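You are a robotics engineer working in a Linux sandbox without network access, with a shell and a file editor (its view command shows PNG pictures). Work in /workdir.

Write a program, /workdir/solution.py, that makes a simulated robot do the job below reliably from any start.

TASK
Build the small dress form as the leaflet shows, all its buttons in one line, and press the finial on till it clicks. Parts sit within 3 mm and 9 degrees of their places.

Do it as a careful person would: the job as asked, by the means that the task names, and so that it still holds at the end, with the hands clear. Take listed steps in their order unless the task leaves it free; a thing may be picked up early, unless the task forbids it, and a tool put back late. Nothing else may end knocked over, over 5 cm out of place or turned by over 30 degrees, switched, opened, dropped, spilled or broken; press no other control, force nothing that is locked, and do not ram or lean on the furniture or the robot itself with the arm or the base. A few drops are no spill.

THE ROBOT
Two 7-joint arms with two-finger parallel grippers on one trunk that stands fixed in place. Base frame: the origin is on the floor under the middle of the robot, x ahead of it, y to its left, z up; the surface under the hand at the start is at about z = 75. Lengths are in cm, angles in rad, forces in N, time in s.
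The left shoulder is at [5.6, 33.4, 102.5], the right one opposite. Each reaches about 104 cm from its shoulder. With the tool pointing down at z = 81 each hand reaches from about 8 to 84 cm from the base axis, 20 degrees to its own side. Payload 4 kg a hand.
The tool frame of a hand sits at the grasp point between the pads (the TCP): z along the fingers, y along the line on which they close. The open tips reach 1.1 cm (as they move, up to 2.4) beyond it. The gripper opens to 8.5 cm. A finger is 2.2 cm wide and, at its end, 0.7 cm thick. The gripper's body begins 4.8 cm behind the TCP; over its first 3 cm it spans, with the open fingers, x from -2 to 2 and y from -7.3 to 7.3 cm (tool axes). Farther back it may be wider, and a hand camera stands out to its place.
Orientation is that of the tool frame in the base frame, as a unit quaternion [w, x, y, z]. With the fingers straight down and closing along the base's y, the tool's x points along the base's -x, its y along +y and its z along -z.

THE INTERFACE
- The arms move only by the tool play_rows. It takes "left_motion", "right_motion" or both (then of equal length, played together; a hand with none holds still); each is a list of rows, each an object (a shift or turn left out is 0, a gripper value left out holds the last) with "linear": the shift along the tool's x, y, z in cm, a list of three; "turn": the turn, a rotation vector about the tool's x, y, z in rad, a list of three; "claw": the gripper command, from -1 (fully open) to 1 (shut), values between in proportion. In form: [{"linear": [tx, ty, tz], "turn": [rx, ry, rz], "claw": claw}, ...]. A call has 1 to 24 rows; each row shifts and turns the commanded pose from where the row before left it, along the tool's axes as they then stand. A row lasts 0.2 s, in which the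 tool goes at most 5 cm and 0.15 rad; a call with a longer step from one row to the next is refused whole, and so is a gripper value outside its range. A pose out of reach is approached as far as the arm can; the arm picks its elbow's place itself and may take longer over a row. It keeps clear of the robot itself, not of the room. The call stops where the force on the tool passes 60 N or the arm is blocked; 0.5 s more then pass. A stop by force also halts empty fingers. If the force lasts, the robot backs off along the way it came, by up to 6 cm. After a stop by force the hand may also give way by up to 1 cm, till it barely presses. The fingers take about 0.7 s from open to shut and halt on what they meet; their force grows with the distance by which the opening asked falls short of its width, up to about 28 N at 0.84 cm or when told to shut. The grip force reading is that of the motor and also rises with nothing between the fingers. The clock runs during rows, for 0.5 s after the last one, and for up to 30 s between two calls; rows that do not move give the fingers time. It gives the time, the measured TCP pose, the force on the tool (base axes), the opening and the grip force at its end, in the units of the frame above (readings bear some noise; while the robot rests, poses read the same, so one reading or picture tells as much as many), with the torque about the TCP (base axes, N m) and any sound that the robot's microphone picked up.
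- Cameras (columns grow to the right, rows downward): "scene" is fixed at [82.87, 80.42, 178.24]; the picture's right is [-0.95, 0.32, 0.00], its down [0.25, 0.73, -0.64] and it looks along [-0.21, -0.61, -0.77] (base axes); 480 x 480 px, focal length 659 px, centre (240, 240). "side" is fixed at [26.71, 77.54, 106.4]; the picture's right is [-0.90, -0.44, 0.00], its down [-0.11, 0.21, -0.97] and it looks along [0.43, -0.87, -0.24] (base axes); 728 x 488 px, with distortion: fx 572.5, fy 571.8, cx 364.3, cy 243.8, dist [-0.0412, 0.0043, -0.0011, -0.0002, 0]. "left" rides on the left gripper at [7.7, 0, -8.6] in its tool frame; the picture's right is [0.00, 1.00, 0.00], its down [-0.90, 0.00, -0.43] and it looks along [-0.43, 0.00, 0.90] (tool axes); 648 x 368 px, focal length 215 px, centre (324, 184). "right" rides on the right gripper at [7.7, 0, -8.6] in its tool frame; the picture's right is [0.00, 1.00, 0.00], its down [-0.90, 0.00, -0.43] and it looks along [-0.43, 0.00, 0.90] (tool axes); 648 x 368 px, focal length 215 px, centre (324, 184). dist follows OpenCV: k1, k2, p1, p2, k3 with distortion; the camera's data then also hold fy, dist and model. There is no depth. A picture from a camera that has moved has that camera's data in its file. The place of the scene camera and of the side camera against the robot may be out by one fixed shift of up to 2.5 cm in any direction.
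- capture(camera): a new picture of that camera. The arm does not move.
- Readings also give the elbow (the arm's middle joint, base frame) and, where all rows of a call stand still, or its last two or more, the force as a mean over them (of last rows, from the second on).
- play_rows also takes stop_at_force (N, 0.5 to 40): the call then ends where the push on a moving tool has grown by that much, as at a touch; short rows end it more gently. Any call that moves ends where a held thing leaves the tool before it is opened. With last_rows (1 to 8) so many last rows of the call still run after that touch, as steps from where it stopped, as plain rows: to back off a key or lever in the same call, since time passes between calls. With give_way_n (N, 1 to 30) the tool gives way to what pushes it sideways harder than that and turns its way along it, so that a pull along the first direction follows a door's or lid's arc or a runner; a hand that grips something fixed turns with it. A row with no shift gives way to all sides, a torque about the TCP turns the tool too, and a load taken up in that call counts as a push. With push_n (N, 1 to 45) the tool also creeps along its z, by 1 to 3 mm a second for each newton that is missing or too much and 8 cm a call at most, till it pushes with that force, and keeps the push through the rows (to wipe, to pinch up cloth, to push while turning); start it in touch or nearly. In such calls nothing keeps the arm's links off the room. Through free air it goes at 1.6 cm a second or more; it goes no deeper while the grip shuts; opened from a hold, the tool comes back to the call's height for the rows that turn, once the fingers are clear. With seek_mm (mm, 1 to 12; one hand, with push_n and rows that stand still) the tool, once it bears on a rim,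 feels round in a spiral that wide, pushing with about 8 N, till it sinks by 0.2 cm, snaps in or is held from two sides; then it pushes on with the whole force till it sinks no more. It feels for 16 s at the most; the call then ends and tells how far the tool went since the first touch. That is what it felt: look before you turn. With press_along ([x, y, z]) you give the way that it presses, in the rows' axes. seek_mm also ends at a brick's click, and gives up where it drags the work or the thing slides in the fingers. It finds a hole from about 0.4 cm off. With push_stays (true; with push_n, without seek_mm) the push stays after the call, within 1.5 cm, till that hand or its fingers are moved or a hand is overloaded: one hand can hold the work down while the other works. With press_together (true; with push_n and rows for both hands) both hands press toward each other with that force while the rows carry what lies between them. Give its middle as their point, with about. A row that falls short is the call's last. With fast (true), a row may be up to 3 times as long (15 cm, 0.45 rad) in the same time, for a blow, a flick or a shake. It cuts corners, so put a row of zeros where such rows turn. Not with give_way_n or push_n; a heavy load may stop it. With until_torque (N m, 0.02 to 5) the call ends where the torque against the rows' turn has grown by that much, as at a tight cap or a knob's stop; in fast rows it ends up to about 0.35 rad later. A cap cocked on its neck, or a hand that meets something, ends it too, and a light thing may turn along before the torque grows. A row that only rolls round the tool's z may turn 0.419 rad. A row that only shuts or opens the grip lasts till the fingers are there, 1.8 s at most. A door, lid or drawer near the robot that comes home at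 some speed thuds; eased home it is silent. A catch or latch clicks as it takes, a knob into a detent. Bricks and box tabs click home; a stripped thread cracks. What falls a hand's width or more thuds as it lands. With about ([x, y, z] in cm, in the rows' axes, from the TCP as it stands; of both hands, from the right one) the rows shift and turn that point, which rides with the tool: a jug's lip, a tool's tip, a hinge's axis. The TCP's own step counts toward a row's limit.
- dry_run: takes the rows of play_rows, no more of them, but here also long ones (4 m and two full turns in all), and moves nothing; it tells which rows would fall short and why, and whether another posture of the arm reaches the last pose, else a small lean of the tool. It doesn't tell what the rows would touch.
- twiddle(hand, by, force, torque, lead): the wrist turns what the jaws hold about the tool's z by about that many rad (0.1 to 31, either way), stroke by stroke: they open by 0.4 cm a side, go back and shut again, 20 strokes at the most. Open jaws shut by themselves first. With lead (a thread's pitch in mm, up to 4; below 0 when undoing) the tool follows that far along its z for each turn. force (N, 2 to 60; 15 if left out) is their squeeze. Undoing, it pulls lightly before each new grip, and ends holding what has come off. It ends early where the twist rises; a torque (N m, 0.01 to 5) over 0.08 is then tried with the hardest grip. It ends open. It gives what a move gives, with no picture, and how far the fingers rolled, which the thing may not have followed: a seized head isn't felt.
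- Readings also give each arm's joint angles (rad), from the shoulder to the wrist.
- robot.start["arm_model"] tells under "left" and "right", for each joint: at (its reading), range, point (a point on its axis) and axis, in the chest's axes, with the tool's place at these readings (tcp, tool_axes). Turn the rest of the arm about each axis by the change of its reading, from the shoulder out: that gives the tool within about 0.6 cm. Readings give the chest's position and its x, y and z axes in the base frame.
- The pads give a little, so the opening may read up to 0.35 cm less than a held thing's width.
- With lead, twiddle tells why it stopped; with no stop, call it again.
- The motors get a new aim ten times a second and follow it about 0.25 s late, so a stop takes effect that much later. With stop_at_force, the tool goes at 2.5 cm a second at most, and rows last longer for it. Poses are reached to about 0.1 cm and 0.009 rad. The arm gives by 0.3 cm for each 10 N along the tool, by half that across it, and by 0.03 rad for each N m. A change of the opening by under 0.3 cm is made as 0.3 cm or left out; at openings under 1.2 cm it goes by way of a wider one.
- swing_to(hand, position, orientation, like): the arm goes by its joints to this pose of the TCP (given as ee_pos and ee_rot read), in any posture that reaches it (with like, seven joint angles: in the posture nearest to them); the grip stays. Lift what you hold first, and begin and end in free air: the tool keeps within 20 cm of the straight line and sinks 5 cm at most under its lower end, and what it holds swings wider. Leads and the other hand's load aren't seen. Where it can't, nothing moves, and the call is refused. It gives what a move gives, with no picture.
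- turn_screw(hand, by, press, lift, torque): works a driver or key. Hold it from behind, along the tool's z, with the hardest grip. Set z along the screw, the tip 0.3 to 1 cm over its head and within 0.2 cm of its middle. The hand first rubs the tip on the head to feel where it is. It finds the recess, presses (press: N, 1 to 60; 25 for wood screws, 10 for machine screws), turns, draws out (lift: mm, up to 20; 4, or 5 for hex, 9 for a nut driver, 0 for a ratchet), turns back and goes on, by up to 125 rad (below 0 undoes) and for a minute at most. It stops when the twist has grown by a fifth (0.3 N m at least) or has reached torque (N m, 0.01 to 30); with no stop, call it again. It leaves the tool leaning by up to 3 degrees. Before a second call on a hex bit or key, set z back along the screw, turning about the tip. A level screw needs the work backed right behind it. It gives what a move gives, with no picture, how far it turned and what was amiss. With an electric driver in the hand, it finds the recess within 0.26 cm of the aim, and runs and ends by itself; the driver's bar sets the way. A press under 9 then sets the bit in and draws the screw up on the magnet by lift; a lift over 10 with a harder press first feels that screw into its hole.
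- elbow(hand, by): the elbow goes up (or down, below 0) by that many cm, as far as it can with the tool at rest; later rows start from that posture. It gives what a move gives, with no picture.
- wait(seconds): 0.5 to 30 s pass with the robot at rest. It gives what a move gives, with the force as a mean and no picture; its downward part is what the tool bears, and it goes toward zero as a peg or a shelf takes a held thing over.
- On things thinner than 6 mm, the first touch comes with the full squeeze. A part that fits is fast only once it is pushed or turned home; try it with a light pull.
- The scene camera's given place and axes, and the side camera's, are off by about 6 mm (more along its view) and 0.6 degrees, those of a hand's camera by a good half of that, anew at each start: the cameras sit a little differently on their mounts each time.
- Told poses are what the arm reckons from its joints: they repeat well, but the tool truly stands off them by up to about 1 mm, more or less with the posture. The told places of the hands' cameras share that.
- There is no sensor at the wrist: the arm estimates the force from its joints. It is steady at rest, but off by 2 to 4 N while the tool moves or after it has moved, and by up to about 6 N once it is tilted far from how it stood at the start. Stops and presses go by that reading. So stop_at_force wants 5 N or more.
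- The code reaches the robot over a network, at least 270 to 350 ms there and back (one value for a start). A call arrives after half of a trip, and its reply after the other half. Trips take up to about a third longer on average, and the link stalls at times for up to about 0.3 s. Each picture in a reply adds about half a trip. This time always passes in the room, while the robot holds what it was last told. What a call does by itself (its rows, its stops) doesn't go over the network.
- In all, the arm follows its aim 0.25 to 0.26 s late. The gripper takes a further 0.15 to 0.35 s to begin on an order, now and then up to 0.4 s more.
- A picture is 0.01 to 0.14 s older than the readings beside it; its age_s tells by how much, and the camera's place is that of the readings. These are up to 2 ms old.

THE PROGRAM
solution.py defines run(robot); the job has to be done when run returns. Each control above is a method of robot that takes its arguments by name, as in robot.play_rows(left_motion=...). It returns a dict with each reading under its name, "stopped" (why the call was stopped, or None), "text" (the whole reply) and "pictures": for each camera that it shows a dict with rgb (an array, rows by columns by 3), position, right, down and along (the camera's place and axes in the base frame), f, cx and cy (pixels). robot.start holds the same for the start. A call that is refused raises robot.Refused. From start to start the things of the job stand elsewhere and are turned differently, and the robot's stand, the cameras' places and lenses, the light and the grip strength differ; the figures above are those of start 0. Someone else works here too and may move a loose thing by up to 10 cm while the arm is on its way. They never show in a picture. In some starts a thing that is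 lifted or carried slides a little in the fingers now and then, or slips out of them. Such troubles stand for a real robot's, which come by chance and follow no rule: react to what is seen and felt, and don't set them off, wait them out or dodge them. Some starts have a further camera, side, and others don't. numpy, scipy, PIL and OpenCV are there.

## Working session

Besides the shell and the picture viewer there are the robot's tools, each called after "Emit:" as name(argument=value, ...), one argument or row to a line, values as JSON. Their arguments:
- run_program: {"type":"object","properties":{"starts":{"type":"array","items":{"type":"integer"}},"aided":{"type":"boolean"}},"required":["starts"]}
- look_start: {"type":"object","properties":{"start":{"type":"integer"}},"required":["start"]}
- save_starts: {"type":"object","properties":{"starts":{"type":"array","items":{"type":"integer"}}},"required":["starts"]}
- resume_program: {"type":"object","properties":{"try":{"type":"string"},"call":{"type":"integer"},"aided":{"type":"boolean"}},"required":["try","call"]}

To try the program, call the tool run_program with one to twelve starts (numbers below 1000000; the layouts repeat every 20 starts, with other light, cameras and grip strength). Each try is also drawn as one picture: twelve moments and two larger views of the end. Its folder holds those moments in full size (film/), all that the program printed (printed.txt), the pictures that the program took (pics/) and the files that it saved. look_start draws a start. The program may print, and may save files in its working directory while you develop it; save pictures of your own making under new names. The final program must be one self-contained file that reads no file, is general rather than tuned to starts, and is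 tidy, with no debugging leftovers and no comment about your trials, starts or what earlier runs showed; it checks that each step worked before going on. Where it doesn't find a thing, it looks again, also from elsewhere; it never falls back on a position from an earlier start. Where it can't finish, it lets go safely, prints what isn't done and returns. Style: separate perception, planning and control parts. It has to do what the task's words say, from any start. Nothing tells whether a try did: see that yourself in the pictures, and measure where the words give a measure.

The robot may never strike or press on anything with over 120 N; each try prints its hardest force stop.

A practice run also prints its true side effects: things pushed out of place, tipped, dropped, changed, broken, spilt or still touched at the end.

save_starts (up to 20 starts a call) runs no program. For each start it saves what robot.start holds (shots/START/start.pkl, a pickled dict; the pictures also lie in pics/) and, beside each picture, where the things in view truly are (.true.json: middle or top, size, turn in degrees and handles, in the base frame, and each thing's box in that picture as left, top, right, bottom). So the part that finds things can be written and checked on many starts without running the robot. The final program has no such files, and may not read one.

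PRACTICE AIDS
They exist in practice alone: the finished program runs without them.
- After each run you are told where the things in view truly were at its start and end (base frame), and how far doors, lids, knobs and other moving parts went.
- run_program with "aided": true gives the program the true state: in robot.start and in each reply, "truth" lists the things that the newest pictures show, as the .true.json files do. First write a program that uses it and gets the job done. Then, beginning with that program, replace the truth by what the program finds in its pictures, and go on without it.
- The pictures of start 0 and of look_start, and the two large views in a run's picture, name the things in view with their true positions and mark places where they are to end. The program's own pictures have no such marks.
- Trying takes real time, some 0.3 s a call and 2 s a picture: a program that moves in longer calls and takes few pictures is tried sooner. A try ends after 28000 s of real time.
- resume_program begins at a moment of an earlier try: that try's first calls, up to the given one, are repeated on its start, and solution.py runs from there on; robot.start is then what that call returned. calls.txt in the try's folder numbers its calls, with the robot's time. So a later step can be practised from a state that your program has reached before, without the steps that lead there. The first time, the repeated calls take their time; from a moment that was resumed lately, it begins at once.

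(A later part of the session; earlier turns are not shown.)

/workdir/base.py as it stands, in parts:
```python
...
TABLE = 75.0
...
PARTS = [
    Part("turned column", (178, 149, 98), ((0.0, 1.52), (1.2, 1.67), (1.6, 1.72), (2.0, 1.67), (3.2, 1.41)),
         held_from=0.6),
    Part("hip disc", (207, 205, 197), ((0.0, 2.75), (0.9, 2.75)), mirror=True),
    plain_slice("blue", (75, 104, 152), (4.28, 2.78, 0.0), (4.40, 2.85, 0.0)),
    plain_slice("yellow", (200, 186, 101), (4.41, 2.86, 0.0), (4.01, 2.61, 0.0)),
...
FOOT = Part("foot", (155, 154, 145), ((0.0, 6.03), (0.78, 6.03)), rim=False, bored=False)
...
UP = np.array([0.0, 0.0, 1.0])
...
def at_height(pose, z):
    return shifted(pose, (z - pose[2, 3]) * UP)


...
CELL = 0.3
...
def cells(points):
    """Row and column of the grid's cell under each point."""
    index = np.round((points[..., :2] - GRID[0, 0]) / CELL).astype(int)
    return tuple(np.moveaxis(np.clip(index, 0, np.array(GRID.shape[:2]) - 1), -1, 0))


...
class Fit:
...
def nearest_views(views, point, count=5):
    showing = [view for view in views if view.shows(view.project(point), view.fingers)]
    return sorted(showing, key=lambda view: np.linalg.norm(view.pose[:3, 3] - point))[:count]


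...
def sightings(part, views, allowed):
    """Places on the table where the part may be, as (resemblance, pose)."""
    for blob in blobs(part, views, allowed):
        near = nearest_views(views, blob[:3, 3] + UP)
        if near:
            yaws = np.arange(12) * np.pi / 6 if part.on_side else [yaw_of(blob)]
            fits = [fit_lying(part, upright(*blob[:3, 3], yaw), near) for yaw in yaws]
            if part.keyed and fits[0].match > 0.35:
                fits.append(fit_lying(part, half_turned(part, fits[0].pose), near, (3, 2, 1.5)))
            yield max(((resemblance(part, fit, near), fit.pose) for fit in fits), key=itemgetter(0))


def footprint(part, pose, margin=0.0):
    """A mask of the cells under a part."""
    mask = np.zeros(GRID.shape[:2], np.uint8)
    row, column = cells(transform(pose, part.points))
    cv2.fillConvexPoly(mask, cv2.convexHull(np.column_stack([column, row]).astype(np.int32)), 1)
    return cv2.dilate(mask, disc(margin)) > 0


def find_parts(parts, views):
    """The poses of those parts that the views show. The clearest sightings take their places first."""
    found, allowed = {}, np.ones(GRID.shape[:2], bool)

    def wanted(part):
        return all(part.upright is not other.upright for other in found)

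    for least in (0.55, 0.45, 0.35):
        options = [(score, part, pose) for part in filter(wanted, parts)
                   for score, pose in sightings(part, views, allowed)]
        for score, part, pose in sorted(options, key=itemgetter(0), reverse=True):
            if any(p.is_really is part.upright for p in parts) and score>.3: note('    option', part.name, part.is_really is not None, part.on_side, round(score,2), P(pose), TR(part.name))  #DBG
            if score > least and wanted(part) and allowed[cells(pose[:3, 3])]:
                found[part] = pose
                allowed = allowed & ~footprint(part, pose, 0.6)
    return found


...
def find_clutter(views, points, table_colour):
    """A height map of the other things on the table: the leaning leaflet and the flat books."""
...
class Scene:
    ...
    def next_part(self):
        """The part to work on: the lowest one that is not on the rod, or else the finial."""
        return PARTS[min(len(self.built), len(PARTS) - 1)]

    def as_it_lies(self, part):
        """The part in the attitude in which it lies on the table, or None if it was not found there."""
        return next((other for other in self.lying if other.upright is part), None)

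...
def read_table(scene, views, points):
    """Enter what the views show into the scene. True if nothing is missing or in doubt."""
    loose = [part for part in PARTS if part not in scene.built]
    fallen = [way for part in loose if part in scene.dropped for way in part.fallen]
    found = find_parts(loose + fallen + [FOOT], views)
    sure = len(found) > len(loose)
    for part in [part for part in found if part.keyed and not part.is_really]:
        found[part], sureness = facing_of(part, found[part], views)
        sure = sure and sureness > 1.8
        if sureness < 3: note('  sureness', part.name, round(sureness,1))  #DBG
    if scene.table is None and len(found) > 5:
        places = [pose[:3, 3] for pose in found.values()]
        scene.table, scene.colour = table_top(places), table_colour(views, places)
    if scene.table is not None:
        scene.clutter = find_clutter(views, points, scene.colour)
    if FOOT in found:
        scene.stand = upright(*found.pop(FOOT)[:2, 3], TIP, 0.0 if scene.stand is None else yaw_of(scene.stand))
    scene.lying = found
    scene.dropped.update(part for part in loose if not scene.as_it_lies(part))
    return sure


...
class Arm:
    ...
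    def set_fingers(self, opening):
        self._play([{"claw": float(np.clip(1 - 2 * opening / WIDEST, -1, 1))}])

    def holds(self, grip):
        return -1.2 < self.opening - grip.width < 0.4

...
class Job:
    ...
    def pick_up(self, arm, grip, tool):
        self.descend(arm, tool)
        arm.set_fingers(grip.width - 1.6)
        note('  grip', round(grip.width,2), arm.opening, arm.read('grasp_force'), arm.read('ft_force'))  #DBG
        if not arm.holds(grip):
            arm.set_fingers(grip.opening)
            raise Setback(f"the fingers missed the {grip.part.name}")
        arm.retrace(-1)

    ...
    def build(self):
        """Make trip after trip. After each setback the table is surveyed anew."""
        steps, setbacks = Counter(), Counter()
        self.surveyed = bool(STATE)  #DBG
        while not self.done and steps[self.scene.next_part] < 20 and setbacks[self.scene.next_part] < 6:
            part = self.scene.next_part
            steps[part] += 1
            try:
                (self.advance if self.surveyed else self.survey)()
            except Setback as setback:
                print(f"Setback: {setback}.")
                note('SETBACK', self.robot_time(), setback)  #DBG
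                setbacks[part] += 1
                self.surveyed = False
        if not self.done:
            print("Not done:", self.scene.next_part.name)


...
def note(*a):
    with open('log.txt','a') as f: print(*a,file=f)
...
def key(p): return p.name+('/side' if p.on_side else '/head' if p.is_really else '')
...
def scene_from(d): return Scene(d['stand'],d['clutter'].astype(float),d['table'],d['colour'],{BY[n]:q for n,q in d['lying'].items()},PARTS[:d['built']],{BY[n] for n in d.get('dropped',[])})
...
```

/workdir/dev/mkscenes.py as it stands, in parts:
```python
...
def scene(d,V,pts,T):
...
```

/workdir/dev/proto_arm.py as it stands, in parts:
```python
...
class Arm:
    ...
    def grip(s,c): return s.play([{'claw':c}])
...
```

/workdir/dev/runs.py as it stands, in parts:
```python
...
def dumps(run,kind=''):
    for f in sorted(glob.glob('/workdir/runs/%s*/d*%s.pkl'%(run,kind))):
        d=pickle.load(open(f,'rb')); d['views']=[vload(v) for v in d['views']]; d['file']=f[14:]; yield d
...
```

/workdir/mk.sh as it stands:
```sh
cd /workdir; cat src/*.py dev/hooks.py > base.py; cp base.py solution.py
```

```bash
cd /workdir && cut -c1-170 runs/020_start11/log.txt | grep -v "hand): touch" | grep -vE "^    at|^rod|^  spot|^  grip|^plan 0"
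```

```text
  sureness shoulder slice 2.7
survey 92.9 missing [] fallen []
133.8 call 71 d 3 turned column tip right lean -0.5407963267948965 yaw 0.0 to [55.43 1.19 76.80 y-48.0 t90.0]
  down [-0.02  0.02 -0.12] [-1.3 -1.7  0.9] 3.35
==== tipped turned column
    option turned column True True 0.47 [55.97 -0.23 75.00 y132.4 t0.0] T[56.0, -0.3, 76.7] y-138.0 t90
    option turned column True True 0.47 [55.97 -0.23 75.00 y132.4 t0.0] T[56.0, -0.3, 76.7] y-138.0 t90
survey 284.0 missing [] fallen [('turned column', True)]
326.9 call 161 d 7 turned column tip right lean -0.5407963267948965 yaw 3.14 to [55.34 1.27 76.80 y132.4 t90.0]
  down [-0.01  0.03 -0.04] [-1.7 -0.9  3.6] 3.4
    option turned column True False 0.57 [56.57 -0.00 75.00 y-66.4 t0.0] T[56.6, 0.0, 76.6] y-91.0 t180
    option turned column False False 0.39 [56.52 0.01 75.00 y-66.4 t0.0] T[56.6, 0.0, 76.6] y-91.0 t180
  sureness shoulder slice 3.0
survey 475.8 missing [] fallen [('turned column', False)]
517.7 call 252 d 11 turned column tip right lean -0.5407963267948965 yaw 0.0 to [46.86 -9.03 76.80 y-66.4 t90.0]
  down [ 0.   -0.04 -0.16] [-1.5  0.1 -0.4] 3.33
    option turned column True True 0.52 [47.17 -10.66 75.00 y114.4 t0.0] T[47.1, -10.6, 76.7] y-156.0 t90
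    option turned column True True 0.52 [47.17 -10.66 75.00 y114.4 t0.0] T[47.1, -10.6, 76.7] y-156.0 t90
survey 666.5 missing [] fallen [('turned column', True)]
710.1 call 342 d 15 turned column tip right lean -0.5407963267948965 yaw 3.14 to [48.29 -8.93 76.80 y114.4 t90.0]
  down [-0.05 -0.04 -0.14] [-1.  -1.   0.5] 3.33
    option turned column False False 0.75 [48.97 -10.60 75.00 y-78.7 t0.0] T[49.0, -10.5, 76.6] y125.0 t0
    option turned column True False 0.6 [48.97 -10.59 75.00 y-78.7 t0.0] T[49.0, -10.5, 76.6] y125.0 t0
  sureness shoulder slice 2.8
survey 857.2 missing [] fallen []
==== end turned column turned column T[49.0, -10.5, 76.6] y125.0 t0
900.8 call 432 d 19 finial tip right lean -0.5407963267948965 yaw 0.0 to [52.29 -14.84 76.84 y-100.0 t90.0]
  down [-0.03 -0.04 -0.14] [ 0.1 -0.2  0.4] 2.35
==== tipped finial
    option turned column False False 0.71 [48.98 -10.58 75.00 y-76.1 t0.0] T[49.0, -10.5, 76.6] y125.0 t0
    option turned column True False 0.62 [48.99 -10.59 75.00 y-76.1 t0.0] T[49.0, -10.5, 76.6] y125.0 t0
    option finial True True 0.58 [52.10 -16.32 75.00 y-100.1 t0.0] T[52.1, -16.3, 76.2] y170.0 t90
    option finial False False 0.41 [52.12 -16.25 75.00 y-89.7 t0.0] T[52.1, -16.3, 76.2] y170.0 t90
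  sureness shoulder slice 2.9
survey 1049.1 missing [] fallen [('finial', True)]
1093.0 call 521 d 23 finial tip right lean -0.5407963267948965 yaw 3.14 to [57.21 -0.99 76.84 y-54.2 t90.0]
  down [-0.04  0.01 -0.17] [ 2.3  0.1 -0.1] 2.4
    option turned column False False 0.73 [48.98 -10.58 75.00 y-78.0 t0.0] T[49.0, -10.5, 76.6] y125.0 t0
    option finial False False 0.65 [56.51 -0.13 75.00 y-58.9 t0.0] T[56.5, -0.1, 76.3] y179.0 t0
    option turned column True False 0.61 [48.97 -10.58 75.00 y-78.0 t0.0] T[49.0, -10.5, 76.6] y125.0 t0
    option finial True True 0.37 [56.62 0.35 75.00 y74.4 t0.0] T[56.5, -0.1, 76.3] y179.0 t0
  sureness shoulder slice 2.9
survey 1245.6 missing [] fallen []
==== end finial finial T[56.5, -0.1, 76.3] y179.0 t0
1289.8 call 611 d 27 blue slice tip left lean 1.03 yaw 0.0 to [55.30 34.08 79.67 y55.1 t114.6]
  down [-0.03 -0.03 -0.03] [-1.4  1.6  2.7] 5.6
==== tipped blue slice
    option blue slice True False 0.78 [53.51 30.71 74.99 y-122.2 t0.0] T[54.9, 33.5, 79.3] y-126.0 t115
    option turned column False False 0.71 [48.98 -10.60 75.00 y-77.6 t0.0] T[49.0, -10.5, 76.6] y125.0 t0
    option blue slice False False 0.71 [53.50 30.64 74.99 y58.9 t0.0] T[54.9, 33.5, 79.3] y-126.0 t115
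    option turned column True False 0.62 [48.98 -10.57 75.00 y-77.6 t0.0] T[49.0, -10.5, 76.6] y125.0 t0
    option finial False False 0.58 [56.49 -0.17 75.00 y-62.0 t0.0] T[56.5, -0.1, 76.3] y179.0 t0
    option finial True True 0.37 [56.38 -0.15 75.00 y-177.1 t0.0] T[56.5, -0.1, 76.3] y179.0 t0
survey 1437.3 missing [] fallen [('blue slice', False)]
1481.8 call 702 d 31 blue slice tip left lean 1.03 yaw 3.14 to [55.18 34.16 79.56 y-122.2 t114.6]
  down [ 0.05  0.03 -0.08] [-1.   2.7  1.4] 5.6
    option blue slice False False 0.82 [53.47 31.05 74.99 y-120.7 t0.0] T[53.5, 31.1, 75.8] y59.0 t0
    option turned column False False 0.74 [48.98 -10.59 75.00 y-77.9 t0.0] T[49.0, -10.5, 76.6] y125.0 t0
    option blue slice True False 0.66 [53.46 31.10 75.01 y-122.0 t0.0] T[53.5, 31.1, 75.8] y59.0 t0
    option turned column True False 0.63 [48.96 -10.60 74.99 y-77.9 t0.0] T[49.0, -10.5, 76.6] y125.0 t0
    option finial False False 0.62 [56.51 -0.14 75.00 y-53.6 t0.0] T[56.5, -0.1, 76.3] y179.0 t0
    option finial True True 0.36 [56.49 -0.10 75.00 y-150.1 t0.0] T[56.5, -0.1, 76.3] y179.0 t0
  sureness shoulder slice 2.9
survey 1627.4 missing [] fallen []
==== end blue slice blue slice T[53.5, 31.1, 75.8] y59.0 t0
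1671.5 call 792 d 35 neck piece tip left lean -0.5407963267948965 yaw 0.0 to [50.54 12.80 76.83 y93.0 t90.0]
  down [ 0.01 -0.06 -0.08] [-1.1  0.2  0.4] 2.45
==== tipped neck piece
    option blue slice False False 0.8 [53.49 31.04 74.99 y-120.6 t0.0] T[53.5, 31.1, 75.8] y59.0 t0
    option turned column False False 0.74 [48.98 -10.60 75.00 y-77.5 t0.0] T[49.0, -10.5, 76.6] y125.0 t0
    option blue slice True False 0.65 [53.48 31.11 75.01 y58.0 t0.0] T[53.5, 31.1, 75.8] y59.0 t0
    option turned column True False 0.6 [48.95 -10.59 75.00 y-77.5 t0.0] T[49.0, -10.5, 76.6] y125.0 t0
    option finial False False 0.59 [56.51 -0.14 75.00 y-58.5 t0.0] T[56.5, -0.1, 76.3] y179.0 t0
    option neck piece True True 0.58 [51.26 13.61 75.00 y99.7 t0.0] T[51.2, 13.6, 76.2] y14.0 t96
    option finial True True 0.39 [27.05 -10.41 75.00 y-2.8 t0.0] T[56.5, -0.1, 76.3] y179.0 t0
    option finial True True 0.37 [56.54 0.29 75.00 y85.3 t0.0] T[56.5, -0.1, 76.3] y179.0 t0
  sureness shoulder slice 3.0
survey 1819.5 missing [] fallen [('neck piece', True)]
1865.0 call 881 d 39 neck piece tip left lean -0.5407963267948965 yaw 3.14 to [50.28 23.79 76.83 y99.7 t90.0]
  down [-0.02  0.04 -0.22] [-1.3  2.7 -0.4] 2.55
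    option neck piece False False 0.85 [50.46 22.52 75.00 y62.8 t0.0] T[50.4, 22.5, 75.7] y-23.0 t0
    option blue slice False False 0.82 [53.48 31.06 74.99 y-120.4 t0.0] T[53.5, 31.1, 75.8] y59.0 t0
    option turned column False False 0.73 [48.98 -10.59 75.00 y-79.8 t0.0] T[49.0, -10.5, 76.6] y125.0 t0
    option blue slice True False 0.65 [53.47 31.10 75.02 y-121.6 t0.0] T[53.5, 31.1, 75.8] y59.0 t0
    option turned column True False 0.59 [48.94 -10.58 74.99 y-79.8 t0.0] T[49.0, -10.5, 76.6] y125.0 t0
    option finial False False 0.59 [56.48 -0.15 75.00 y-57.4 t0.0] T[56.5, -0.1, 76.3] y179.0 t0
    option neck piece True False 0.58 [50.46 22.40 75.00 y62.8 t0.0] T[50.4, 22.5, 75.7] y-23.0 t0
    option finial True True 0.4 [56.31 -0.12 75.00 y179.4 t0.0] T[56.5, -0.1, 76.3] y179.0 t0
    option neck piece True True 0.32 [56.95 16.96 75.00 y-126.4 t0.0] T[50.4, 22.5, 75.7] y-23.0 t0
    option finial True True 0.31 [27.94 -10.52 75.00 y-178.8 t0.0] T[56.5, -0.1, 76.3] y179.0 t0
  sureness shoulder slice 3.0
survey 2022.1 missing [] fallen []
==== end neck piece neck piece T[50.4, 22.5, 75.7] y-23.0 t0
plan 1.1 s
2065.8 call 971 d 43 pink slice shift left lean 0.0 yaw 0.0 to [50.50 -24.00 75.00 y-114.6 t0.0]
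  down [ 0.02  0.   -0.02] [0.  0.2 1.3] 4.35
2113.4 call 992 d 46 pink slice tip right lean 1.03 yaw 0.0 to [47.94 -26.30 79.27 y-114.8 t114.6]
  down [-0.   -0.02 -0.16] [-0.1 -0.5  1.2] 4.35
==== tipped pink slice
    option neck piece False False 0.85 [50.45 22.52 75.00 y47.4 t0.0] T[50.4, 22.5, 75.7] y-23.0 t0
    option blue slice False False 0.81 [53.48 31.05 74.99 y59.3 t0.0] T[53.5, 31.1, 75.8] y59.0 t0
    option pink slice True False 0.79 [49.47 -23.46 74.99 y58.2 t0.0] T[48.2, -25.7, 78.8] y67.0 t114
    option turned column False False 0.74 [48.99 -10.58 75.00 y-75.4 t0.0] T[49.0, -10.5, 76.6] y125.0 t0
    option blue slice True False 0.62 [53.46 31.12 75.00 y-122.0 t0.0] T[53.5, 31.1, 75.8] y59.0 t0
    option turned column True False 0.6 [48.97 -10.59 74.99 y-75.4 t0.0] T[49.0, -10.5, 76.6] y125.0 t0
    option finial False False 0.58 [56.51 -0.14 75.00 y-55.4 t0.0] T[56.5, -0.1, 76.3] y179.0 t0
    option neck piece True False 0.54 [50.41 22.41 75.00 y47.4 t0.0] T[50.4, 22.5, 75.7] y-23.0 t0
    option pink slice False False 0.43 [49.26 -23.78 75.00 y55.5 t0.0] T[48.2, -25.7, 78.8] y67.0 t114
    option finial True True 0.37 [56.52 -0.38 75.00 y-90.6 t0.0] T[56.5, -0.1, 76.3] y179.0 t0
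    option neck piece True True 0.32 [56.34 23.55 75.00 y35.0 t0.0] T[50.4, 22.5, 75.7] y-23.0 t0
    option finial True True 0.31 [27.09 -10.47 75.00 y-5.2 t0.0] T[56.5, -0.1, 76.3] y179.0 t0
  sureness shoulder slice 2.6
survey 2265.6 missing [] fallen [('pink slice', False)]
plan 1.8 s
2310.0 call 1083 d 50 pink slice shift right lean 0.0 yaw 3.14 to [50.50 -22.50 75.00 y-114.6 t0.0]
  down [-0.04 -0.04  0.06] [-0.6 -1.1  4.8] 4.4
2359.6 call 1103 d 53 pink slice tip right lean 1.03 yaw 0.0 to [57.42 -9.86 79.27 y-68.7 t114.6]
  down [-0.03  0.02 -0.16] [ 1.7 -0.9  0.7] 4.45
    option blue slice False False 0.82 [53.48 31.05 74.99 y-120.7 t0.0] T[53.5, 31.1, 75.8] y59.0 t0
    option neck piece False False 0.81 [50.45 22.50 75.00 y72.3 t0.0] T[50.4, 22.5, 75.7] y-23.0 t0
    option turned column False False 0.72 [48.98 -10.60 75.00 y-77.3 t0.0] T[49.0, -10.5, 76.6] y125.0 t0
    option pink slice False False 0.71 [56.36 -6.89 75.00 y-69.4 t0.0] T[56.3, -6.8, 75.8] y111.0 t0
    option blue slice True False 0.66 [53.47 31.12 75.01 y58.0 t0.0] T[53.5, 31.1, 75.8] y59.0 t0
    option finial False False 0.64 [56.52 -0.15 75.00 y-50.5 t0.0] T[56.5, -0.1, 76.3] y179.0 t0
    option turned column True False 0.62 [48.99 -10.60 75.00 y-77.3 t0.0] T[49.0, -10.5, 76.6] y125.0 t0
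    option neck piece True False 0.59 [50.37 22.41 75.00 y72.3 t0.0] T[50.4, 22.5, 75.7] y-23.0 t0
    option pink slice True False 0.47 [56.41 -6.94 75.00 y122.9 t0.0] T[56.3, -6.8, 75.8] y111.0 t0
    option finial True True 0.39 [56.48 -0.13 75.00 y-147.2 t0.0] T[56.5, -0.1, 76.3] y179.0 t0
  sureness shoulder slice 2.7
survey 2519.2 missing [] fallen []
==== end pink slice pink slice T[56.3, -6.8, 75.8] y111.0 t0
2563.7 call 1194 d 57 teal slice shift right lean 0.0 yaw 0.0 to [58.00 -31.50 75.00 y-114.6 t0.0]
  down [-0.02  0.01  0.52] [ 0.  -1.7  2.3] 5.2
2607.1 call 1213 d 60 teal slice tip right lean 1.03 yaw 0.0 to [52.57 -26.92 79.48 y-115.1 t114.6]
  down [ 0.08  0.01 -0.1 ] [ 0.2 -1.5  1.3] 5.2
==== tipped teal slice
    option blue slice False False 0.81 [53.48 31.05 74.99 y59.3 t0.0] T[53.5, 31.1, 75.8] y59.0 t0
    option neck piece False False 0.81 [50.47 22.51 75.00 y41.1 t0.0] T[50.4, 22.5, 75.7] y-23.0 t0
    option teal slice True False 0.75 [51.53 -22.40 74.99 y-80.5 t0.0] T[50.9, -22.4, 75.8] y99.0 t180
    option pink slice False False 0.73 [56.36 -6.88 74.99 y110.6 t0.0] T[56.3, -6.8, 75.8] y111.0 t0
    option turned column False False 0.72 [49.00 -10.59 75.00 y-77.7 t0.0] T[49.0, -10.5, 76.6] y125.0 t0
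    option blue slice True False 0.64 [53.47 31.10 75.01 y-122.5 t0.0] T[53.5, 31.1, 75.8] y59.0 t0
    option finial False False 0.64 [56.53 -0.11 75.00 y-56.3 t0.0] T[56.5, -0.1, 76.3] y179.0 t0
    option turned column True False 0.58 [49.02 -10.61 75.00 y-77.7 t0.0] T[49.0, -10.5, 76.6] y125.0 t0
    option neck piece True False 0.53 [50.41 22.40 75.00 y41.1 t0.0] T[50.4, 22.5, 75.7] y-23.0 t0
    option pink slice True False 0.43 [56.29 -6.86 75.00 y122.9 t0.0] T[56.3, -6.8, 75.8] y111.0 t0
    option finial True True 0.38 [56.36 -0.14 75.00 y175.7 t0.0] T[56.5, -0.1, 76.3] y179.0 t0
    option finial True True 0.35 [27.20 -10.34 75.00 y89.1 t0.0] T[56.5, -0.1, 76.3] y179.0 t0
    option teal slice False False 0.32 [51.49 -22.35 75.00 y-80.9 t0.0] T[50.9, -22.4, 75.8] y99.0 t180
    option neck piece True True 0.31 [78.21 -3.90 75.00 y-95.2 t0.0] T[50.4, 22.5, 75.7] y-23.0 t0
  sureness shoulder slice 2.8
survey 2752.6 missing [] fallen [('teal slice', False)]
2797.2 call 1304 d 64 teal slice tip right lean 1.03 yaw 0.0 to [46.90 -28.43 79.41 y-80.5 t114.6]
  down [ 0.02 -0.   -0.02] [ 0.6 -1.4  3.9] 5.6
    option blue slice False False 0.83 [53.48 31.05 74.98 y-121.0 t0.0] T[53.5, 31.1, 75.8] y59.0 t0
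    option neck piece False False 0.83 [50.44 22.51 75.00 y26.8 t0.0] T[50.4, 22.5, 75.7] y-23.0 t0
    option turned column False False 0.74 [48.98 -10.60 75.00 y-78.2 t0.0] T[49.0, -10.5, 76.6] y125.0 t0
    option pink slice False False 0.73 [56.35 -6.90 75.00 y-69.0 t0.0] T[56.3, -6.8, 75.8] y111.0 t0
    option teal slice False False 0.7 [46.16 -24.96 74.99 y-80.4 t0.0] T[45.6, -25.0, 75.8] y-80.0 t0
    option blue slice True False 0.69 [53.47 31.08 75.01 y-121.5 t0.0] T[53.5, 31.1, 75.8] y59.0 t0
    option finial False False 0.65 [56.51 -0.12 75.00 y-58.7 t0.0] T[56.5, -0.1, 76.3] y179.0 t0
    option neck piece True False 0.6 [50.42 22.41 75.00 y26.8 t0.0] T[50.4, 22.5, 75.7] y-23.0 t0
    option turned column True False 0.54 [49.03 -10.58 75.00 y-78.2 t0.0] T[49.0, -10.5, 76.6] y125.0 t0
    option pink slice True False 0.53 [56.52 -7.15 75.00 y114.6 t0.0] T[56.3, -6.8, 75.8] y111.0 t0
    option finial True True 0.45 [56.35 -0.11 75.00 y170.3 t0.0] T[56.5, -0.1, 76.3] y179.0 t0
    option teal slice True False 0.4 [46.18 -24.96 75.00 y-80.5 t0.0] T[45.6, -25.0, 75.8] y-80.0 t0
    option neck piece True True 0.31 [78.23 -3.91 75.00 y-94.7 t0.0] T[50.4, 22.5, 75.7] y-23.0 t0
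  sureness shoulder slice 2.7
survey 2945.7 missing [] fallen []
==== end teal slice teal slice T[45.6, -25.0, 75.8] y-80.0 t0
```

```bash
cd /workdir && sh mk.sh && cat > dev/evalfalse.py <<'E'
from dev.runs import *
import base; base.note=lambda *a:None
seen=set()
for run in sys.argv[1:]:
  for d in dumps(run,'survey'):
    k=d['file'].split('/')[0]
    if k in seen: continue
    seen.add(k); sc=scene_from(d); V=d['views']; out=[]
    allowed=~footprint(FOOT,at_height(sc.stand,TABLE),.6)
    for p,q in sc.lying.items(): allowed&=~footprint(p,q,.6)
    dist=ndimage.distance_transform_edt(~sc.table)*CELL
    for p in PARTS:
        for q in [p]+p.fallen:
            for s,pose in sightings(q,V,allowed):
                if s>.3 and allowed[cells(pose[:3,3])]: out.append('%s %.2f (%.0f,%.0f) d%.0f n%d'%(key(q),s,*pose[:2,3],dist[cells(pose[:3,3])],len(nearest_views(V,pose[:3,3]+UP))))
    print(k,len(V),out,flush=True)
E
export OMP_NUM_THREADS=1 OPENBLAS_NUM_THREADS=1; (timeout 500 python -m dev.evalfalse 013 020 > /tmp/a.txt 2>&1 & timeout 500 python -m dev.evalfalse 017 > /tmp/b.txt 2>&1; wait); cat /tmp/a.txt /tmp/b.txt | cut -c1-900
```

```text
013_start1 12 ['turned column/side 0.33 (45,64) d28 n1', 'turned column/side 0.35 (26,60) d33 n2', 'neck piece/side 0.32 (83,3) d8 n5', 'neck piece/side 0.41 (28,64) d34 n1', 'neck piece/side 0.42 (83,41) d13 n5', 'neck piece/side 0.38 (83,10) d7 n5', 'finial/side 0.37 (26,63) d35 n1', 'finial/side 0.32 (83,52) d23 n2', 'finial/side 0.30 (46,63) d27 n2']
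013_start2 12 ['neck piece/side 0.32 (78,3) d9 n5']
013_start4 12 ['turned column/side 0.31 (26,56) d39 n1', 'neck piece/side 0.31 (83,-8) d8 n5', 'neck piece/side 0.33 (29,57) d37 n3', 'finial/side 0.35 (68,-51) d10 n2']
013_start6 12 ['turned column/side 0.42 (27,59) d45 n1', 'neck piece/side 0.33 (88,-7) d8 n5', 'neck piece/side 0.37 (88,-0) d7 n5', 'neck piece/side 0.31 (32,57) d41 n3', 'finial/side 0.34 (26,64) d50 n1']
020_start11 12 ['neck piece/side 0.30 (26,1) d18 n2', 'finial/side 0.34 (27,-11) d17 n2']
017_start10 12 ['turned column/side 0.30 (77,50) d17 n3', 'turned column/side 0.33 (26,62) d34 n1', 'neck piece/side 0.32 (25,10) d25 n2', 'neck piece/side 0.36 (83,6) d4 n5', 'neck piece/side 0.36 (83,47) d19 n5', 'finial/side 0.30 (27,61) d33 n1', 'finial/side 0.33 (28,11) d22 n2']
017_start3 24 []
017_start5 12 ['finial/side 0.31 (94,-55) d33 n4']
017_start7 12 ['neck piece/side 0.30 (27,10) d22 n2', 'neck ring/side 0.30 (67,-45) d8 n3']
017_start8 12 ['turned column/side 0.36 (28,62) d37 n1', 'neck piece/side 0.33 (87,2) d6 n5']
017_start9 12 ['turned column/side 0.36 (25,60) d40 n1', 'turned column/side 0.32 (26,59) d39 n1', 'neck piece/side 0.34 (27,-10) d23 n2', 'neck piece/side 0.32 (82,-5) d10 n5', 'finial 0.31 (25,62) d41 n1', 'finial/side 0.31 (24,62) d41 n1', 'finial/side 0.31 (67,-53) d15 n1']
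```

```bash
cd /workdir && python - <<'E'
from dev.sub import *
sub('33_find','''        if near:
            yaws''','''        if len(near) >= (3 if part.on_side else 1):
            yaws''')
sub('33_find','''        scene.clutter = find_clutter(views, points, scene.colour)
''','''        scene.clutter = find_clutter(views, points, scene.colour)
        found = {part: pose for part, pose in found.items()
                 if not (part.on_side and scene.clutter[cells(pose[:3, 3])] > TABLE)}
''')
sub('33_find','''    sure = len(found) > len(loose)
''','''    sure = FOOT in found
''')
sub('33_find','''    scene.dropped.update(part for part in loose if not scene.as_it_lies(part))
    return sure''','''    missing = [part for part in loose if not scene.as_it_lies(part)]
    scene.dropped.update(missing)
    return sure and not missing''')
sub('33_find','''            if any(p.is_really is part.upright for p in parts) and score>.3: note(''','''            if any(p.is_really is part.upright for p in parts) and score>.35 and wanted(part): note(''')
sub('50_arm','''        return -1.2 < self.opening - grip.width < 0.4''','''        return self.opening > grip.width - 1.2''')
sub('60_job','''        if not arm.holds(grip):
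            arm.set_fingers(grip.opening)''','''        if not arm.holds(grip) or arm.opening > grip.width + 0.4:
            arm.set_fingers(grip.opening)''')
sub('60_job','''        if not self.done:
            print("Not done:", self.scene.next_part.name)
''','''        self.report()

    def report(self):
        left = [part.name for part in PARTS if part not in self.scene.built]
        if left:
            print(f"Not done: these parts are not on the rod: {', '.join(left)}.")
        elif not self.done:
            print("Not done: the finial sits on the rod but has not clicked.")
        else:
            print("Done: the form is built and the finial has clicked.")
''')
E
sh mk.sh && python -c "import solution"
```

```text
(no output)
```

Emit:
run_program(
  starts=[11,12,13,14,15],
  aided=true,
)

```text
start 11: the program ran to its end; ended at 1903 s after 854 calls; force stops 0; side effects: none; picture: runs/021_start11/film.png
truly, at the start (base frame, cm): dress form foot middle [67.6, 10.2, 87.2], turned 175.0 degrees; turned column middle [45.9, -10.4, 76.6], turned -159.0 degrees; hip disc middle [46.1, 8.7, 75.4], turned 82.0 degrees; blue slice middle [55.3, 32.1, 75.8], turned 55.0 degrees; yellow slice middle [43.0, -39.6, 75.8], turned -41.0 degrees; green slice middle [43.6, 18.5, 75.8], turned -169.0 degrees; pink slice middle [65.3, 24.6, 75.8], turned 175.0 degrees; purple slice middle [48.4, -2.5, 75.8], turned -44.0 degrees; orange slice middle [68.0, -3.8, 75.8], turned 89.0 degrees; teal slice middle [64.1, -35.6, 75.8], turned -78.0 degrees; red slice middle [43.0, 31.8, 75.8], turned 78.0 degrees; cream shoulder slice middle [56.7, 20.4, 76.0], turned -81.0 degrees; neck piece middle [73.5, 36.1, 75.7], turned -115.0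 degrees; neck ring middle [56.2, 5.6, 75.4], turned -44.0 degrees; top finial middle [57.8, -14.4, 76.3], turned -178.0 degrees
truly, at the end (base frame, cm): dress form foot middle [67.6, 10.2, 87.2], turned 175.0 degrees; turned column middle [67.7, 10.2, 78.6], turned -160.0 degrees; hip disc middle [67.7, 10.2, 80.6], turned 81.0 degrees; blue slice middle [67.6, 10.2, 81.9], turned -5.0 degrees; yellow slice middle [67.7, 10.2, 83.5], turned -5.0 degrees; green slice middle [67.7, 10.2, 85.1], turned -6.0 degrees; pink slice middle [67.6, 10.2, 86.7], turned -6.0 degrees; purple slice middle [67.6, 9.9, 88.2], turned -6.0 degrees; orange slice middle [67.6, 9.6, 89.8], turned -5.0 degrees; teal slice middle [67.6, 9.6, 91.4], turned -5.0 degrees; red slice middle [67.6, 10.0, 93.0], turned -5.0 degrees; cream shoulder slice middle [67.7, 10.2, 94.9], turned -5.0 degrees; neck piece middle [67.7, 10.2, 96.6], turned -115.0 degrees; neck ring middle [67.6, 10.2, 97.8], turned -44.0 degrees; top finial middle [67.6, 10.2, 99.8], turned -179.0 degrees
Setback: the red slice is not where it should be.
Setback: the finial has shifted in the fingers.
Done: the form is built and the finial has clicked.

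start 12: the program ran to its end; ended at 2259 s after 1016 calls; force stops 0; side effects: none; picture: runs/021_start12/film.png
truly, at the start (base frame, cm): dress form foot middle [67.1, -7.6, 87.2], turned -71.0 degrees; turned column middle [53.2, 2.5, 76.6], turned 114.0 degrees; hip disc middle [50.2, -8.3, 75.4], turned 174.0 degrees; blue slice middle [68.4, 25.2, 75.8], turned -100.0 degrees; yellow slice middle [49.3, -26.1, 75.8], turned -75.0 degrees; green slice middle [49.2, 11.2, 75.8], turned -89.0 degrees; pink slice middle [76.9, 22.9, 75.8], turned -4.0 degrees; purple slice middle [59.7, -43.4, 75.8], turned 82.0 degrees; orange slice middle [72.9, 13.8, 75.8], turned 95.0 degrees; teal slice middle [59.9, -32.7, 75.8], turned 96.0 degrees; red slice middle [51.1, 26.1, 75.8], turned -117.0 degrees; cream shoulder slice middle [63.3, 7.8, 76.0], turned 57.0 degrees; neck piece middle [52.4, -16.5, 75.7], turned 156.0 degrees; neck ring middle [67.0, -35.4, 75.4], turned 177.0 degrees; top finial middle [60.3, -19.6, 76.3], turned -61.0 degrees; book middle [77.3, -25.7, 78.9], turned -96.0 degrees
truly, at the end (base frame, cm): dress form foot middle [67.1, -7.6, 87.2], turned -71.0 degrees; turned column middle [67.2, -7.6, 78.6], turned 87.0 degrees; hip disc middle [67.1, -7.6, 80.6], turned 174.0 degrees; blue slice middle [67.1, -7.5, 81.9], turned -71.0 degrees; yellow slice middle [67.1, -7.5, 83.5], turned -71.0 degrees; green slice middle [67.1, -7.5, 85.1], turned -72.0 degrees; pink slice middle [67.2, -7.6, 86.7], turned -72.0 degrees; purple slice middle [66.8, -7.6, 88.2], turned -72.0 degrees; orange slice middle [66.5, -7.7, 89.8], turned -72.0 degrees; teal slice middle [66.5, -7.8, 91.4], turned -71.0 degrees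; red slice middle [66.9, -7.6, 93.0], turned -72.0 degrees; cream shoulder slice middle [67.1, -7.5, 94.9], turned -71.0 degrees; neck piece middle [67.1, -7.6, 96.6], turned 161.0 degrees; neck ring middle [67.2, -7.6, 97.8], turned 176.0 degrees; top finial middle [67.1, -7.6, 99.8], turned -61.0 degrees
Setback: the teal slice is not where it should be.
Setback: the neck ring is not where it should be.
Setback: the neck ring is not where it should be.
Setback: the neck ring is not where it should be.
Done: the form is built and the finial has clicked.

start 13: the program ran to its end; ended at 2811 s after 1254 calls; force stops 0; side effects: none; picture: runs/021_start13/film.png
truly, at the start (base frame, cm): dress form foot middle [64.1, -3.3, 87.2], turned 167.0 degrees; turned column middle [48.6, -39.0, 76.6], turned -40.0 degrees; hip disc middle [51.7, -3.6, 75.4], turned -120.0 degrees; blue slice middle [57.7, 30.0, 75.8], turned 144.0 degrees; yellow slice middle [40.8, -27.7, 75.8], turned 148.0 degrees; green slice middle [44.2, 6.5, 75.8], turned -91.0 degrees; pink slice middle [70.2, 28.1, 75.8], turned -18.0 degrees; purple slice middle [48.1, -13.9, 75.8], turned -110.0 degrees; orange slice middle [61.0, 14.7, 75.8], turned 68.0 degrees; teal slice middle [57.4, -19.5, 75.8], turned -98.0 degrees; red slice middle [45.2, 24.0, 75.8], turned -108.0 degrees; cream shoulder slice middle [70.6, 15.1, 76.0], turned 75.0 degrees; neck piece middle [67.7, -14.9, 75.7], turned -179.0 degrees; neck ring middle [67.1, -40.1, 75.4], turned -83.0 degrees; top finial middle [72.0, -37.4, 76.3], turned -131.0 degrees; book middle [72.3, -25.7, 78.9], turned -96.0 degrees
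truly, at the end (base frame, cm): dress form foot middle [64.1, -3.2, 87.2], turned 166.0 degrees; turned column middle [64.1, -3.3, 78.6], turned -40.0 degrees; hip disc middle [64.2, -3.2, 80.6], turned -117.0 degrees; blue slice middle [64.1, -3.2, 81.9], turned -14.0 degrees; yellow slice middle [64.1, -3.3, 83.5], turned -15.0 degrees; green slice middle [64.1, -3.2, 85.1], turned -14.0 degrees; pink slice middle [64.1, -3.2, 86.7], turned -14.0 degrees; purple slice middle [64.0, -3.5, 88.3], turned -15.0 degrees; orange slice middle [63.9, -3.8, 89.9], turned -14.0 degrees; teal slice middle [64.0, -3.8, 91.5], turned -14.0 degrees; red slice middle [47.6, 20.0, 75.8], turned -98.0 degrees; cream shoulder slice middle [70.6, 15.1, 76.0], turned 75.0 degrees; neck piece middle [52.0, -18.0, 75.7], turned -122.0 degrees; neck ring middle [67.1, -40.1, 75.4], turned -83.0 degrees; top finial middle [72.0, -37.4, 76.3], turned -131.0 degrees; book middle [72.3, -25.7, 78.9], turned -96.0 degrees
Setback: the hip disc has slipped out.
Setback: the red slice has slipped out.
Setback: the red slice has slipped out.
Setback: the red slice has slipped out.
Setback: the red slice has slipped out.
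Setback: the red slice is not where it should be.
Setback: the red slice has slipped out.
Not done: these parts are not on the rod: red slice, shoulder slice, neck piece, neck ring, finial.

start 14: the program ran to its end; ended at 2065 s after 893 calls; force stops 0; side effects: none; picture: runs/021_start14/film.png
truly, at the start (base frame, cm): dress form foot middle [69.8, 3.7, 87.2], turned -93.0 degrees; turned column middle [71.5, -31.0, 76.6], turned -160.0 degrees; hip disc middle [52.1, 0.7, 75.4], turned -24.0 degrees; blue slice middle [65.0, 27.6, 75.8], turned -94.0 degrees; yellow slice middle [62.7, -28.5, 75.8], turned -61.0 degrees; green slice middle [55.5, 24.2, 75.8], turned -35.0 degrees; pink slice middle [81.7, 11.8, 75.8], turned -114.0 degrees; purple slice middle [59.8, 14.9, 75.8], turned 8.0 degrees; orange slice middle [76.3, 25.9, 75.8], turned -32.0 degrees; teal slice middle [56.4, -15.9, 75.8], turned 71.0 degrees; red slice middle [53.2, 37.9, 75.8], turned 111.0 degrees; cream shoulder slice middle [65.7, -11.0, 76.0], turned 83.0 degrees; neck piece middle [58.9, 3.2, 75.7], turned 161.0 degrees; neck ring middle [57.8, -43.3, 75.4], turned 60.0 degrees; top finial middle [58.2, -8.1, 76.3], turned -86.0 degrees; book middle [82.3, -15.7, 78.9], turned -96.0 degrees
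truly, at the end (base frame, cm): dress form foot middle [69.8, 3.8, 87.2], turned -93.0 degrees; turned column middle [69.7, 3.8, 78.6], turned -131.0 degrees; hip disc middle [69.9, 3.8, 80.6], turned -25.0 degrees; blue slice middle [69.8, 3.7, 81.9], turned 86.0 degrees; yellow slice middle [69.8, 3.7, 83.5], turned 87.0 degrees; green slice middle [69.8, 3.7, 85.1], turned 87.0 degrees; pink slice middle [69.8, 3.8, 86.7], turned 87.0 degrees; purple slice middle [70.1, 3.8, 88.2], turned 87.0 degrees; orange slice middle [70.4, 3.7, 89.8], turned 86.0 degrees; teal slice middle [70.4, 3.7, 91.4], turned 87.0 degrees; red slice middle [70.0, 3.8, 93.0], turned 87.0 degrees; cream shoulder slice middle [69.8, 3.8, 94.9], turned 87.0 degrees; neck piece middle [69.8, 3.8, 96.6], turned 161.0 degrees; neck ring middle [69.9, 3.7, 97.8], turned 60.0 degrees; top finial middle [69.8, 3.8, 99.8], turned -86.0 degrees
Setback: the turned column is not where it should be.
Setback: the yellow slice has shifted in the fingers.
Done: the form is built and the finial has clicked.

start 15: the program ran to its end; ended at 1862 s after 823 calls; force stops 0; side effects: none; picture: runs/021_start15/film.png
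truly, at the start (base frame, cm): dress form foot middle [57.9, 0.1, 87.2], turned 180.0 degrees; turned column middle [52.9, -44.9, 76.6], turned 48.0 degrees; hip disc middle [43.5, 6.3, 75.4], turned -45.0 degrees; blue slice middle [54.6, 30.6, 75.8], turned -83.0 degrees; yellow slice middle [44.2, -27.3, 75.8], turned -94.0 degrees; green slice middle [47.5, 14.8, 75.8], turned -10.0 degrees; pink slice middle [69.7, 23.0, 75.8], turned 40.0 degrees; purple slice middle [69.8, -8.3, 75.8], turned -169.0 degrees; orange slice middle [68.5, 13.7, 75.8], turned 19.0 degrees; teal slice middle [50.8, -16.2, 75.8], turned 151.0 degrees; red slice middle [43.8, 24.7, 75.8], turned 3.0 degrees; cream shoulder slice middle [59.2, 18.0, 76.0], turned 77.0 degrees; neck piece middle [71.3, -1.7, 75.7], turned 10.0 degrees; neck ring middle [52.6, -27.3, 75.4], turned 169.0 degrees; top finial middle [46.5, -42.3, 76.3], turned -112.0 degrees; book middle [72.3, -20.7, 78.9], turned -96.0 degrees
truly, at the end (base frame, cm): dress form foot middle [57.9, 0.1, 87.2], turned 180.0 degrees; turned column middle [58.0, 0.2, 78.6], turned 77.0 degrees; hip disc middle [58.0, 0.2, 80.6], turned -49.0 degrees; blue slice middle [57.9, 0.1, 81.9], turned 0.0 degrees; yellow slice middle [57.9, 0.1, 83.5], turned 0.0 degrees; green slice middle [57.9, 0.1, 85.1], turned 0.0 degrees; pink slice middle [57.9, 0.1, 86.7], turned 0.0 degrees; purple slice middle [57.9, -0.2, 88.2], turned 1.0 degrees; orange slice middle [58.0, -0.5, 89.8], turned 1.0 degrees; teal slice middle [58.0, -0.4, 91.4], turned 0.0 degrees; red slice middle [58.0, 0.0, 93.0], turned 0.0 degrees; cream shoulder slice middle [57.9, 0.1, 94.9], turned 1.0 degrees; neck piece middle [58.0, 0.1, 96.6], turned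 11.0 degrees; neck ring middle [58.0, 0.1, 97.8], turned 170.0 degrees; top finial middle [57.9, 0.1, 99.8], turned -111.0 degrees
Setback: the right arm fell short: stopped in row 5 (right hand): the held thing left the tool; the commanded pose is now the measured one.
Done: the form is built and the finial has clicked.
```

```bash
cd /workdir; grep -n -E "red slice|hip disc|SETBACK|grip|  ! |down" runs/021_start13/log.txt | grep -v "hand): touch" | grep -v option | awk '/hip disc (mount|shift)/{c=6} /red slice (mount|shift|nudge)/{c=6} c-->0' | cut -c1-170 | head -70; echo; grep -E "neck ring|SETBACK" runs/021_start12/log.txt | cut -c1-190
```

```text
18:263.0 call 123 d 10 hip disc mount right lean 1.03 yaw 3.14 to [64.14 -3.38 80.20 y-14.7 t0.0]
19:  spot hip disc moved [0.03 0.  ] score 0.97 0.99 [51.79 -3.64 75.01 y-14.7 t0.0] T[51.7, -3.6, 75.4] y-120.0 t0
20:  grip 5.5 5.37 38.4 [-0.4  0.   3.7]
21:    ! 295.0 {} stopped in row 5 (right hand): the held thing left the tool; the commanded pose is now the measured one
22:SETBACK 314.8 the hip disc has slipped out
26:459.1 call 211 d 14 hip disc mount right lean 1.03 yaw 3.14 to [64.21 -3.21 80.20 y-14.1 t0.0]
27:  spot hip disc moved [0.02 0.  ] score 0.99 1.0 [51.78 -3.61 75.01 y-14.1 t0.0] T[51.7, -3.6, 75.4] y-117.0 t0
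28:  grip 5.5 5.32 39.2 [-3.7  1.2  1.9]
37:  grip 5.7 5.59 38.9 [-0.7 -0.5  0.7]
38:  down [ 0.1  -0.05  0.  ] [ 1.  -0.9  2.2] 5.59
42:  grip 5.7 5.64 38.8 [-1.8  0.3  2.6]
142:1564.7 call 677 d 70 red slice shift left lean 0.0 yaw 3.14 to [46.00 22.50 75.00 y-14.1 t0.0]
143:  spot red slice moved [0.06 0.  ] score 0.63 0.89 [45.23 23.88 74.95 y-108.0 t0.0] T[45.2, 24.0, 75.8] y-108.0 t0
144:  grip 4.8 4.43 38.7 [-0.6 -0.5  3.4]
145:    ! 1589.2 {} stopped in row 5 (left hand): the held thing left the tool; the commanded pose is now the measured one
146:SETBACK 1607.6 the red slice has slipped out
151:1745.9 call 763 d 74 red slice shift left lean 0.0 yaw 3.14 to [46.00 22.50 75.00 y-14.1 t0.0]
152:  spot red slice moved [0.06 0.  ] score 0.59 0.94 [44.66 24.30 74.95 y-108.4 t0.0] T[44.6, 24.5, 75.8] y-108.0 t0
153:  grip 4.8 4.43 38.6 [ 0.9 -0.5  2.7]
154:    ! 1770.9 {} stopped in row 5 (left hand): the held thing left the tool; the commanded pose is now the measured one
155:SETBACK 1789.2 the red slice has slipped out
161:2033.7 call 895 d 78 red slice shift left lean 0.0 yaw 3.14 to [46.00 22.50 75.00 y-14.1 t0.0]
162:  spot red slice moved [0.09 0.  ] score 0.58 0.87 [46.01 23.63 74.97 y-102.3 t0.0] T[45.9, 23.8, 75.8] y-102.0 t0
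163:  grip 4.8 4.43 38.6 [-0.4 -1.7  3.1]
164:    ! 2058.1 {} stopped in row 5 (left hand): the held thing left the tool; the commanded pose is now the measured one
165:SETBACK 2076.0 the red slice has slipped out
171:2321.4 call 1027 d 82 red slice shift left lean 0.0 yaw 3.14 to [49.00 22.50 75.00 y-14.1 t0.0]
172:  spot red slice moved [0.08 0.  ] score 0.62 0.88 [48.30 23.02 74.95 y-98.4 t0.0] T[48.2, 23.2, 75.8] y-98.0 t0
173:  grip 4.8 4.4 39.3 [-0.5 -1.1  4.3]
174:    ! 2345.9 {} stopped in row 5 (left hand): the held thing left the tool; the commanded pose is now the measured one
175:SETBACK 2363.6 the red slice has slipped out
180:2500.6 call 1113 d 86 red slice shift left lean 0.0 yaw 3.14 to [50.50 22.50 75.00 y-14.1 t0.0]
181:  spot red slice moved [0.95 0.12] score 0.0 0.14 [49.11 22.50 74.95 y-96.1 t0.0] T[45.0, 20.1, 75.8] y-88.0 t0
182:SETBACK 2523.4 the red slice is not where it should be
188:2768.3 call 1238 d 90 red slice shift left lean 0.0 yaw 3.14 to [46.00 19.50 75.00 y-14.1 t0.0]
189:  spot red slice moved [0.05 0.  ] score 0.61 0.86 [45.04 19.96 74.96 y-88.3 t0.0] T[45.0, 20.1, 75.8] y-88.0 t0
190:  grip 4.8 4.48 38.6 [ 0.2 -0.1  2.8]
191:    ! 2792.8 {} stopped in row 5 (left hand): the held thing left the tool; the commanded pose is now the measured one
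192:SETBACK 2811.2 the red slice has slipped out

SETBACK 1065.0 the teal slice is not where it should be
1579.8 call 685 d 80 neck ring shift right lean 0.0 yaw 5.5 to [62.50 -34.50 75.00 y-69.6 t0.0]
  spot neck ring moved [0.15 0.  ] score 0.12 0.99 [67.05 -35.39 74.99 y-69.6 t0.0] T[67.0, -35.4, 75.4] y177.0 t0
SETBACK 1602.0 the neck ring is not where it should be
1740.0 call 765 d 84 neck ring shift right lean 0.0 yaw 5.5 to [62.50 -34.50 75.00 y-63.9 t0.0]
  spot neck ring moved [0.15 0.  ] score 0.1 1.0 [67.03 -35.38 74.99 y-63.9 t0.0] T[67.0, -35.4, 75.4] y177.0 t0
SETBACK 1762.9 the neck ring is not where it should be
1901.0 call 845 d 88 neck ring shift right lean 0.0 yaw 5.5 to [62.50 -34.50 75.00 y-71.5 t0.0]
  spot neck ring moved [0.16 0.  ] score 0.2 1.0 [67.05 -35.39 74.99 y-71.5 t0.0] T[67.0, -35.4, 75.4] y177.0 t0
SETBACK 1923.5 the neck ring is not where it should be
2062.3 call 925 d 92 neck ring shift right lean 0.0 yaw 5.24 to [62.50 -34.50 75.00 y-60.8 t0.0]
  spot neck ring moved [0.13 0.  ] score 0.46 1.0 [67.05 -35.41 74.99 y-60.8 t0.0] T[67.0, -35.4, 75.4] y177.0 t0
  spot neck ring moved [0.16 0.  ] score 0.51 0.99 [62.65 -34.55 75.00 y-60.8 t0.0] T[62.6, -34.6, 75.4] y178.0 t0
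2101.6 call 944 d 95 neck ring mount left lean 1.03 yaw 3.67 to [67.25 -7.58 97.40 y-71.2 t0.0]
  spot neck ring moved [0.11 0.  ] score 0.79 1.0 [62.55 -34.60 75.00 y-71.2 t0.0] T[62.6, -34.6, 75.4] y178.0 t0
```

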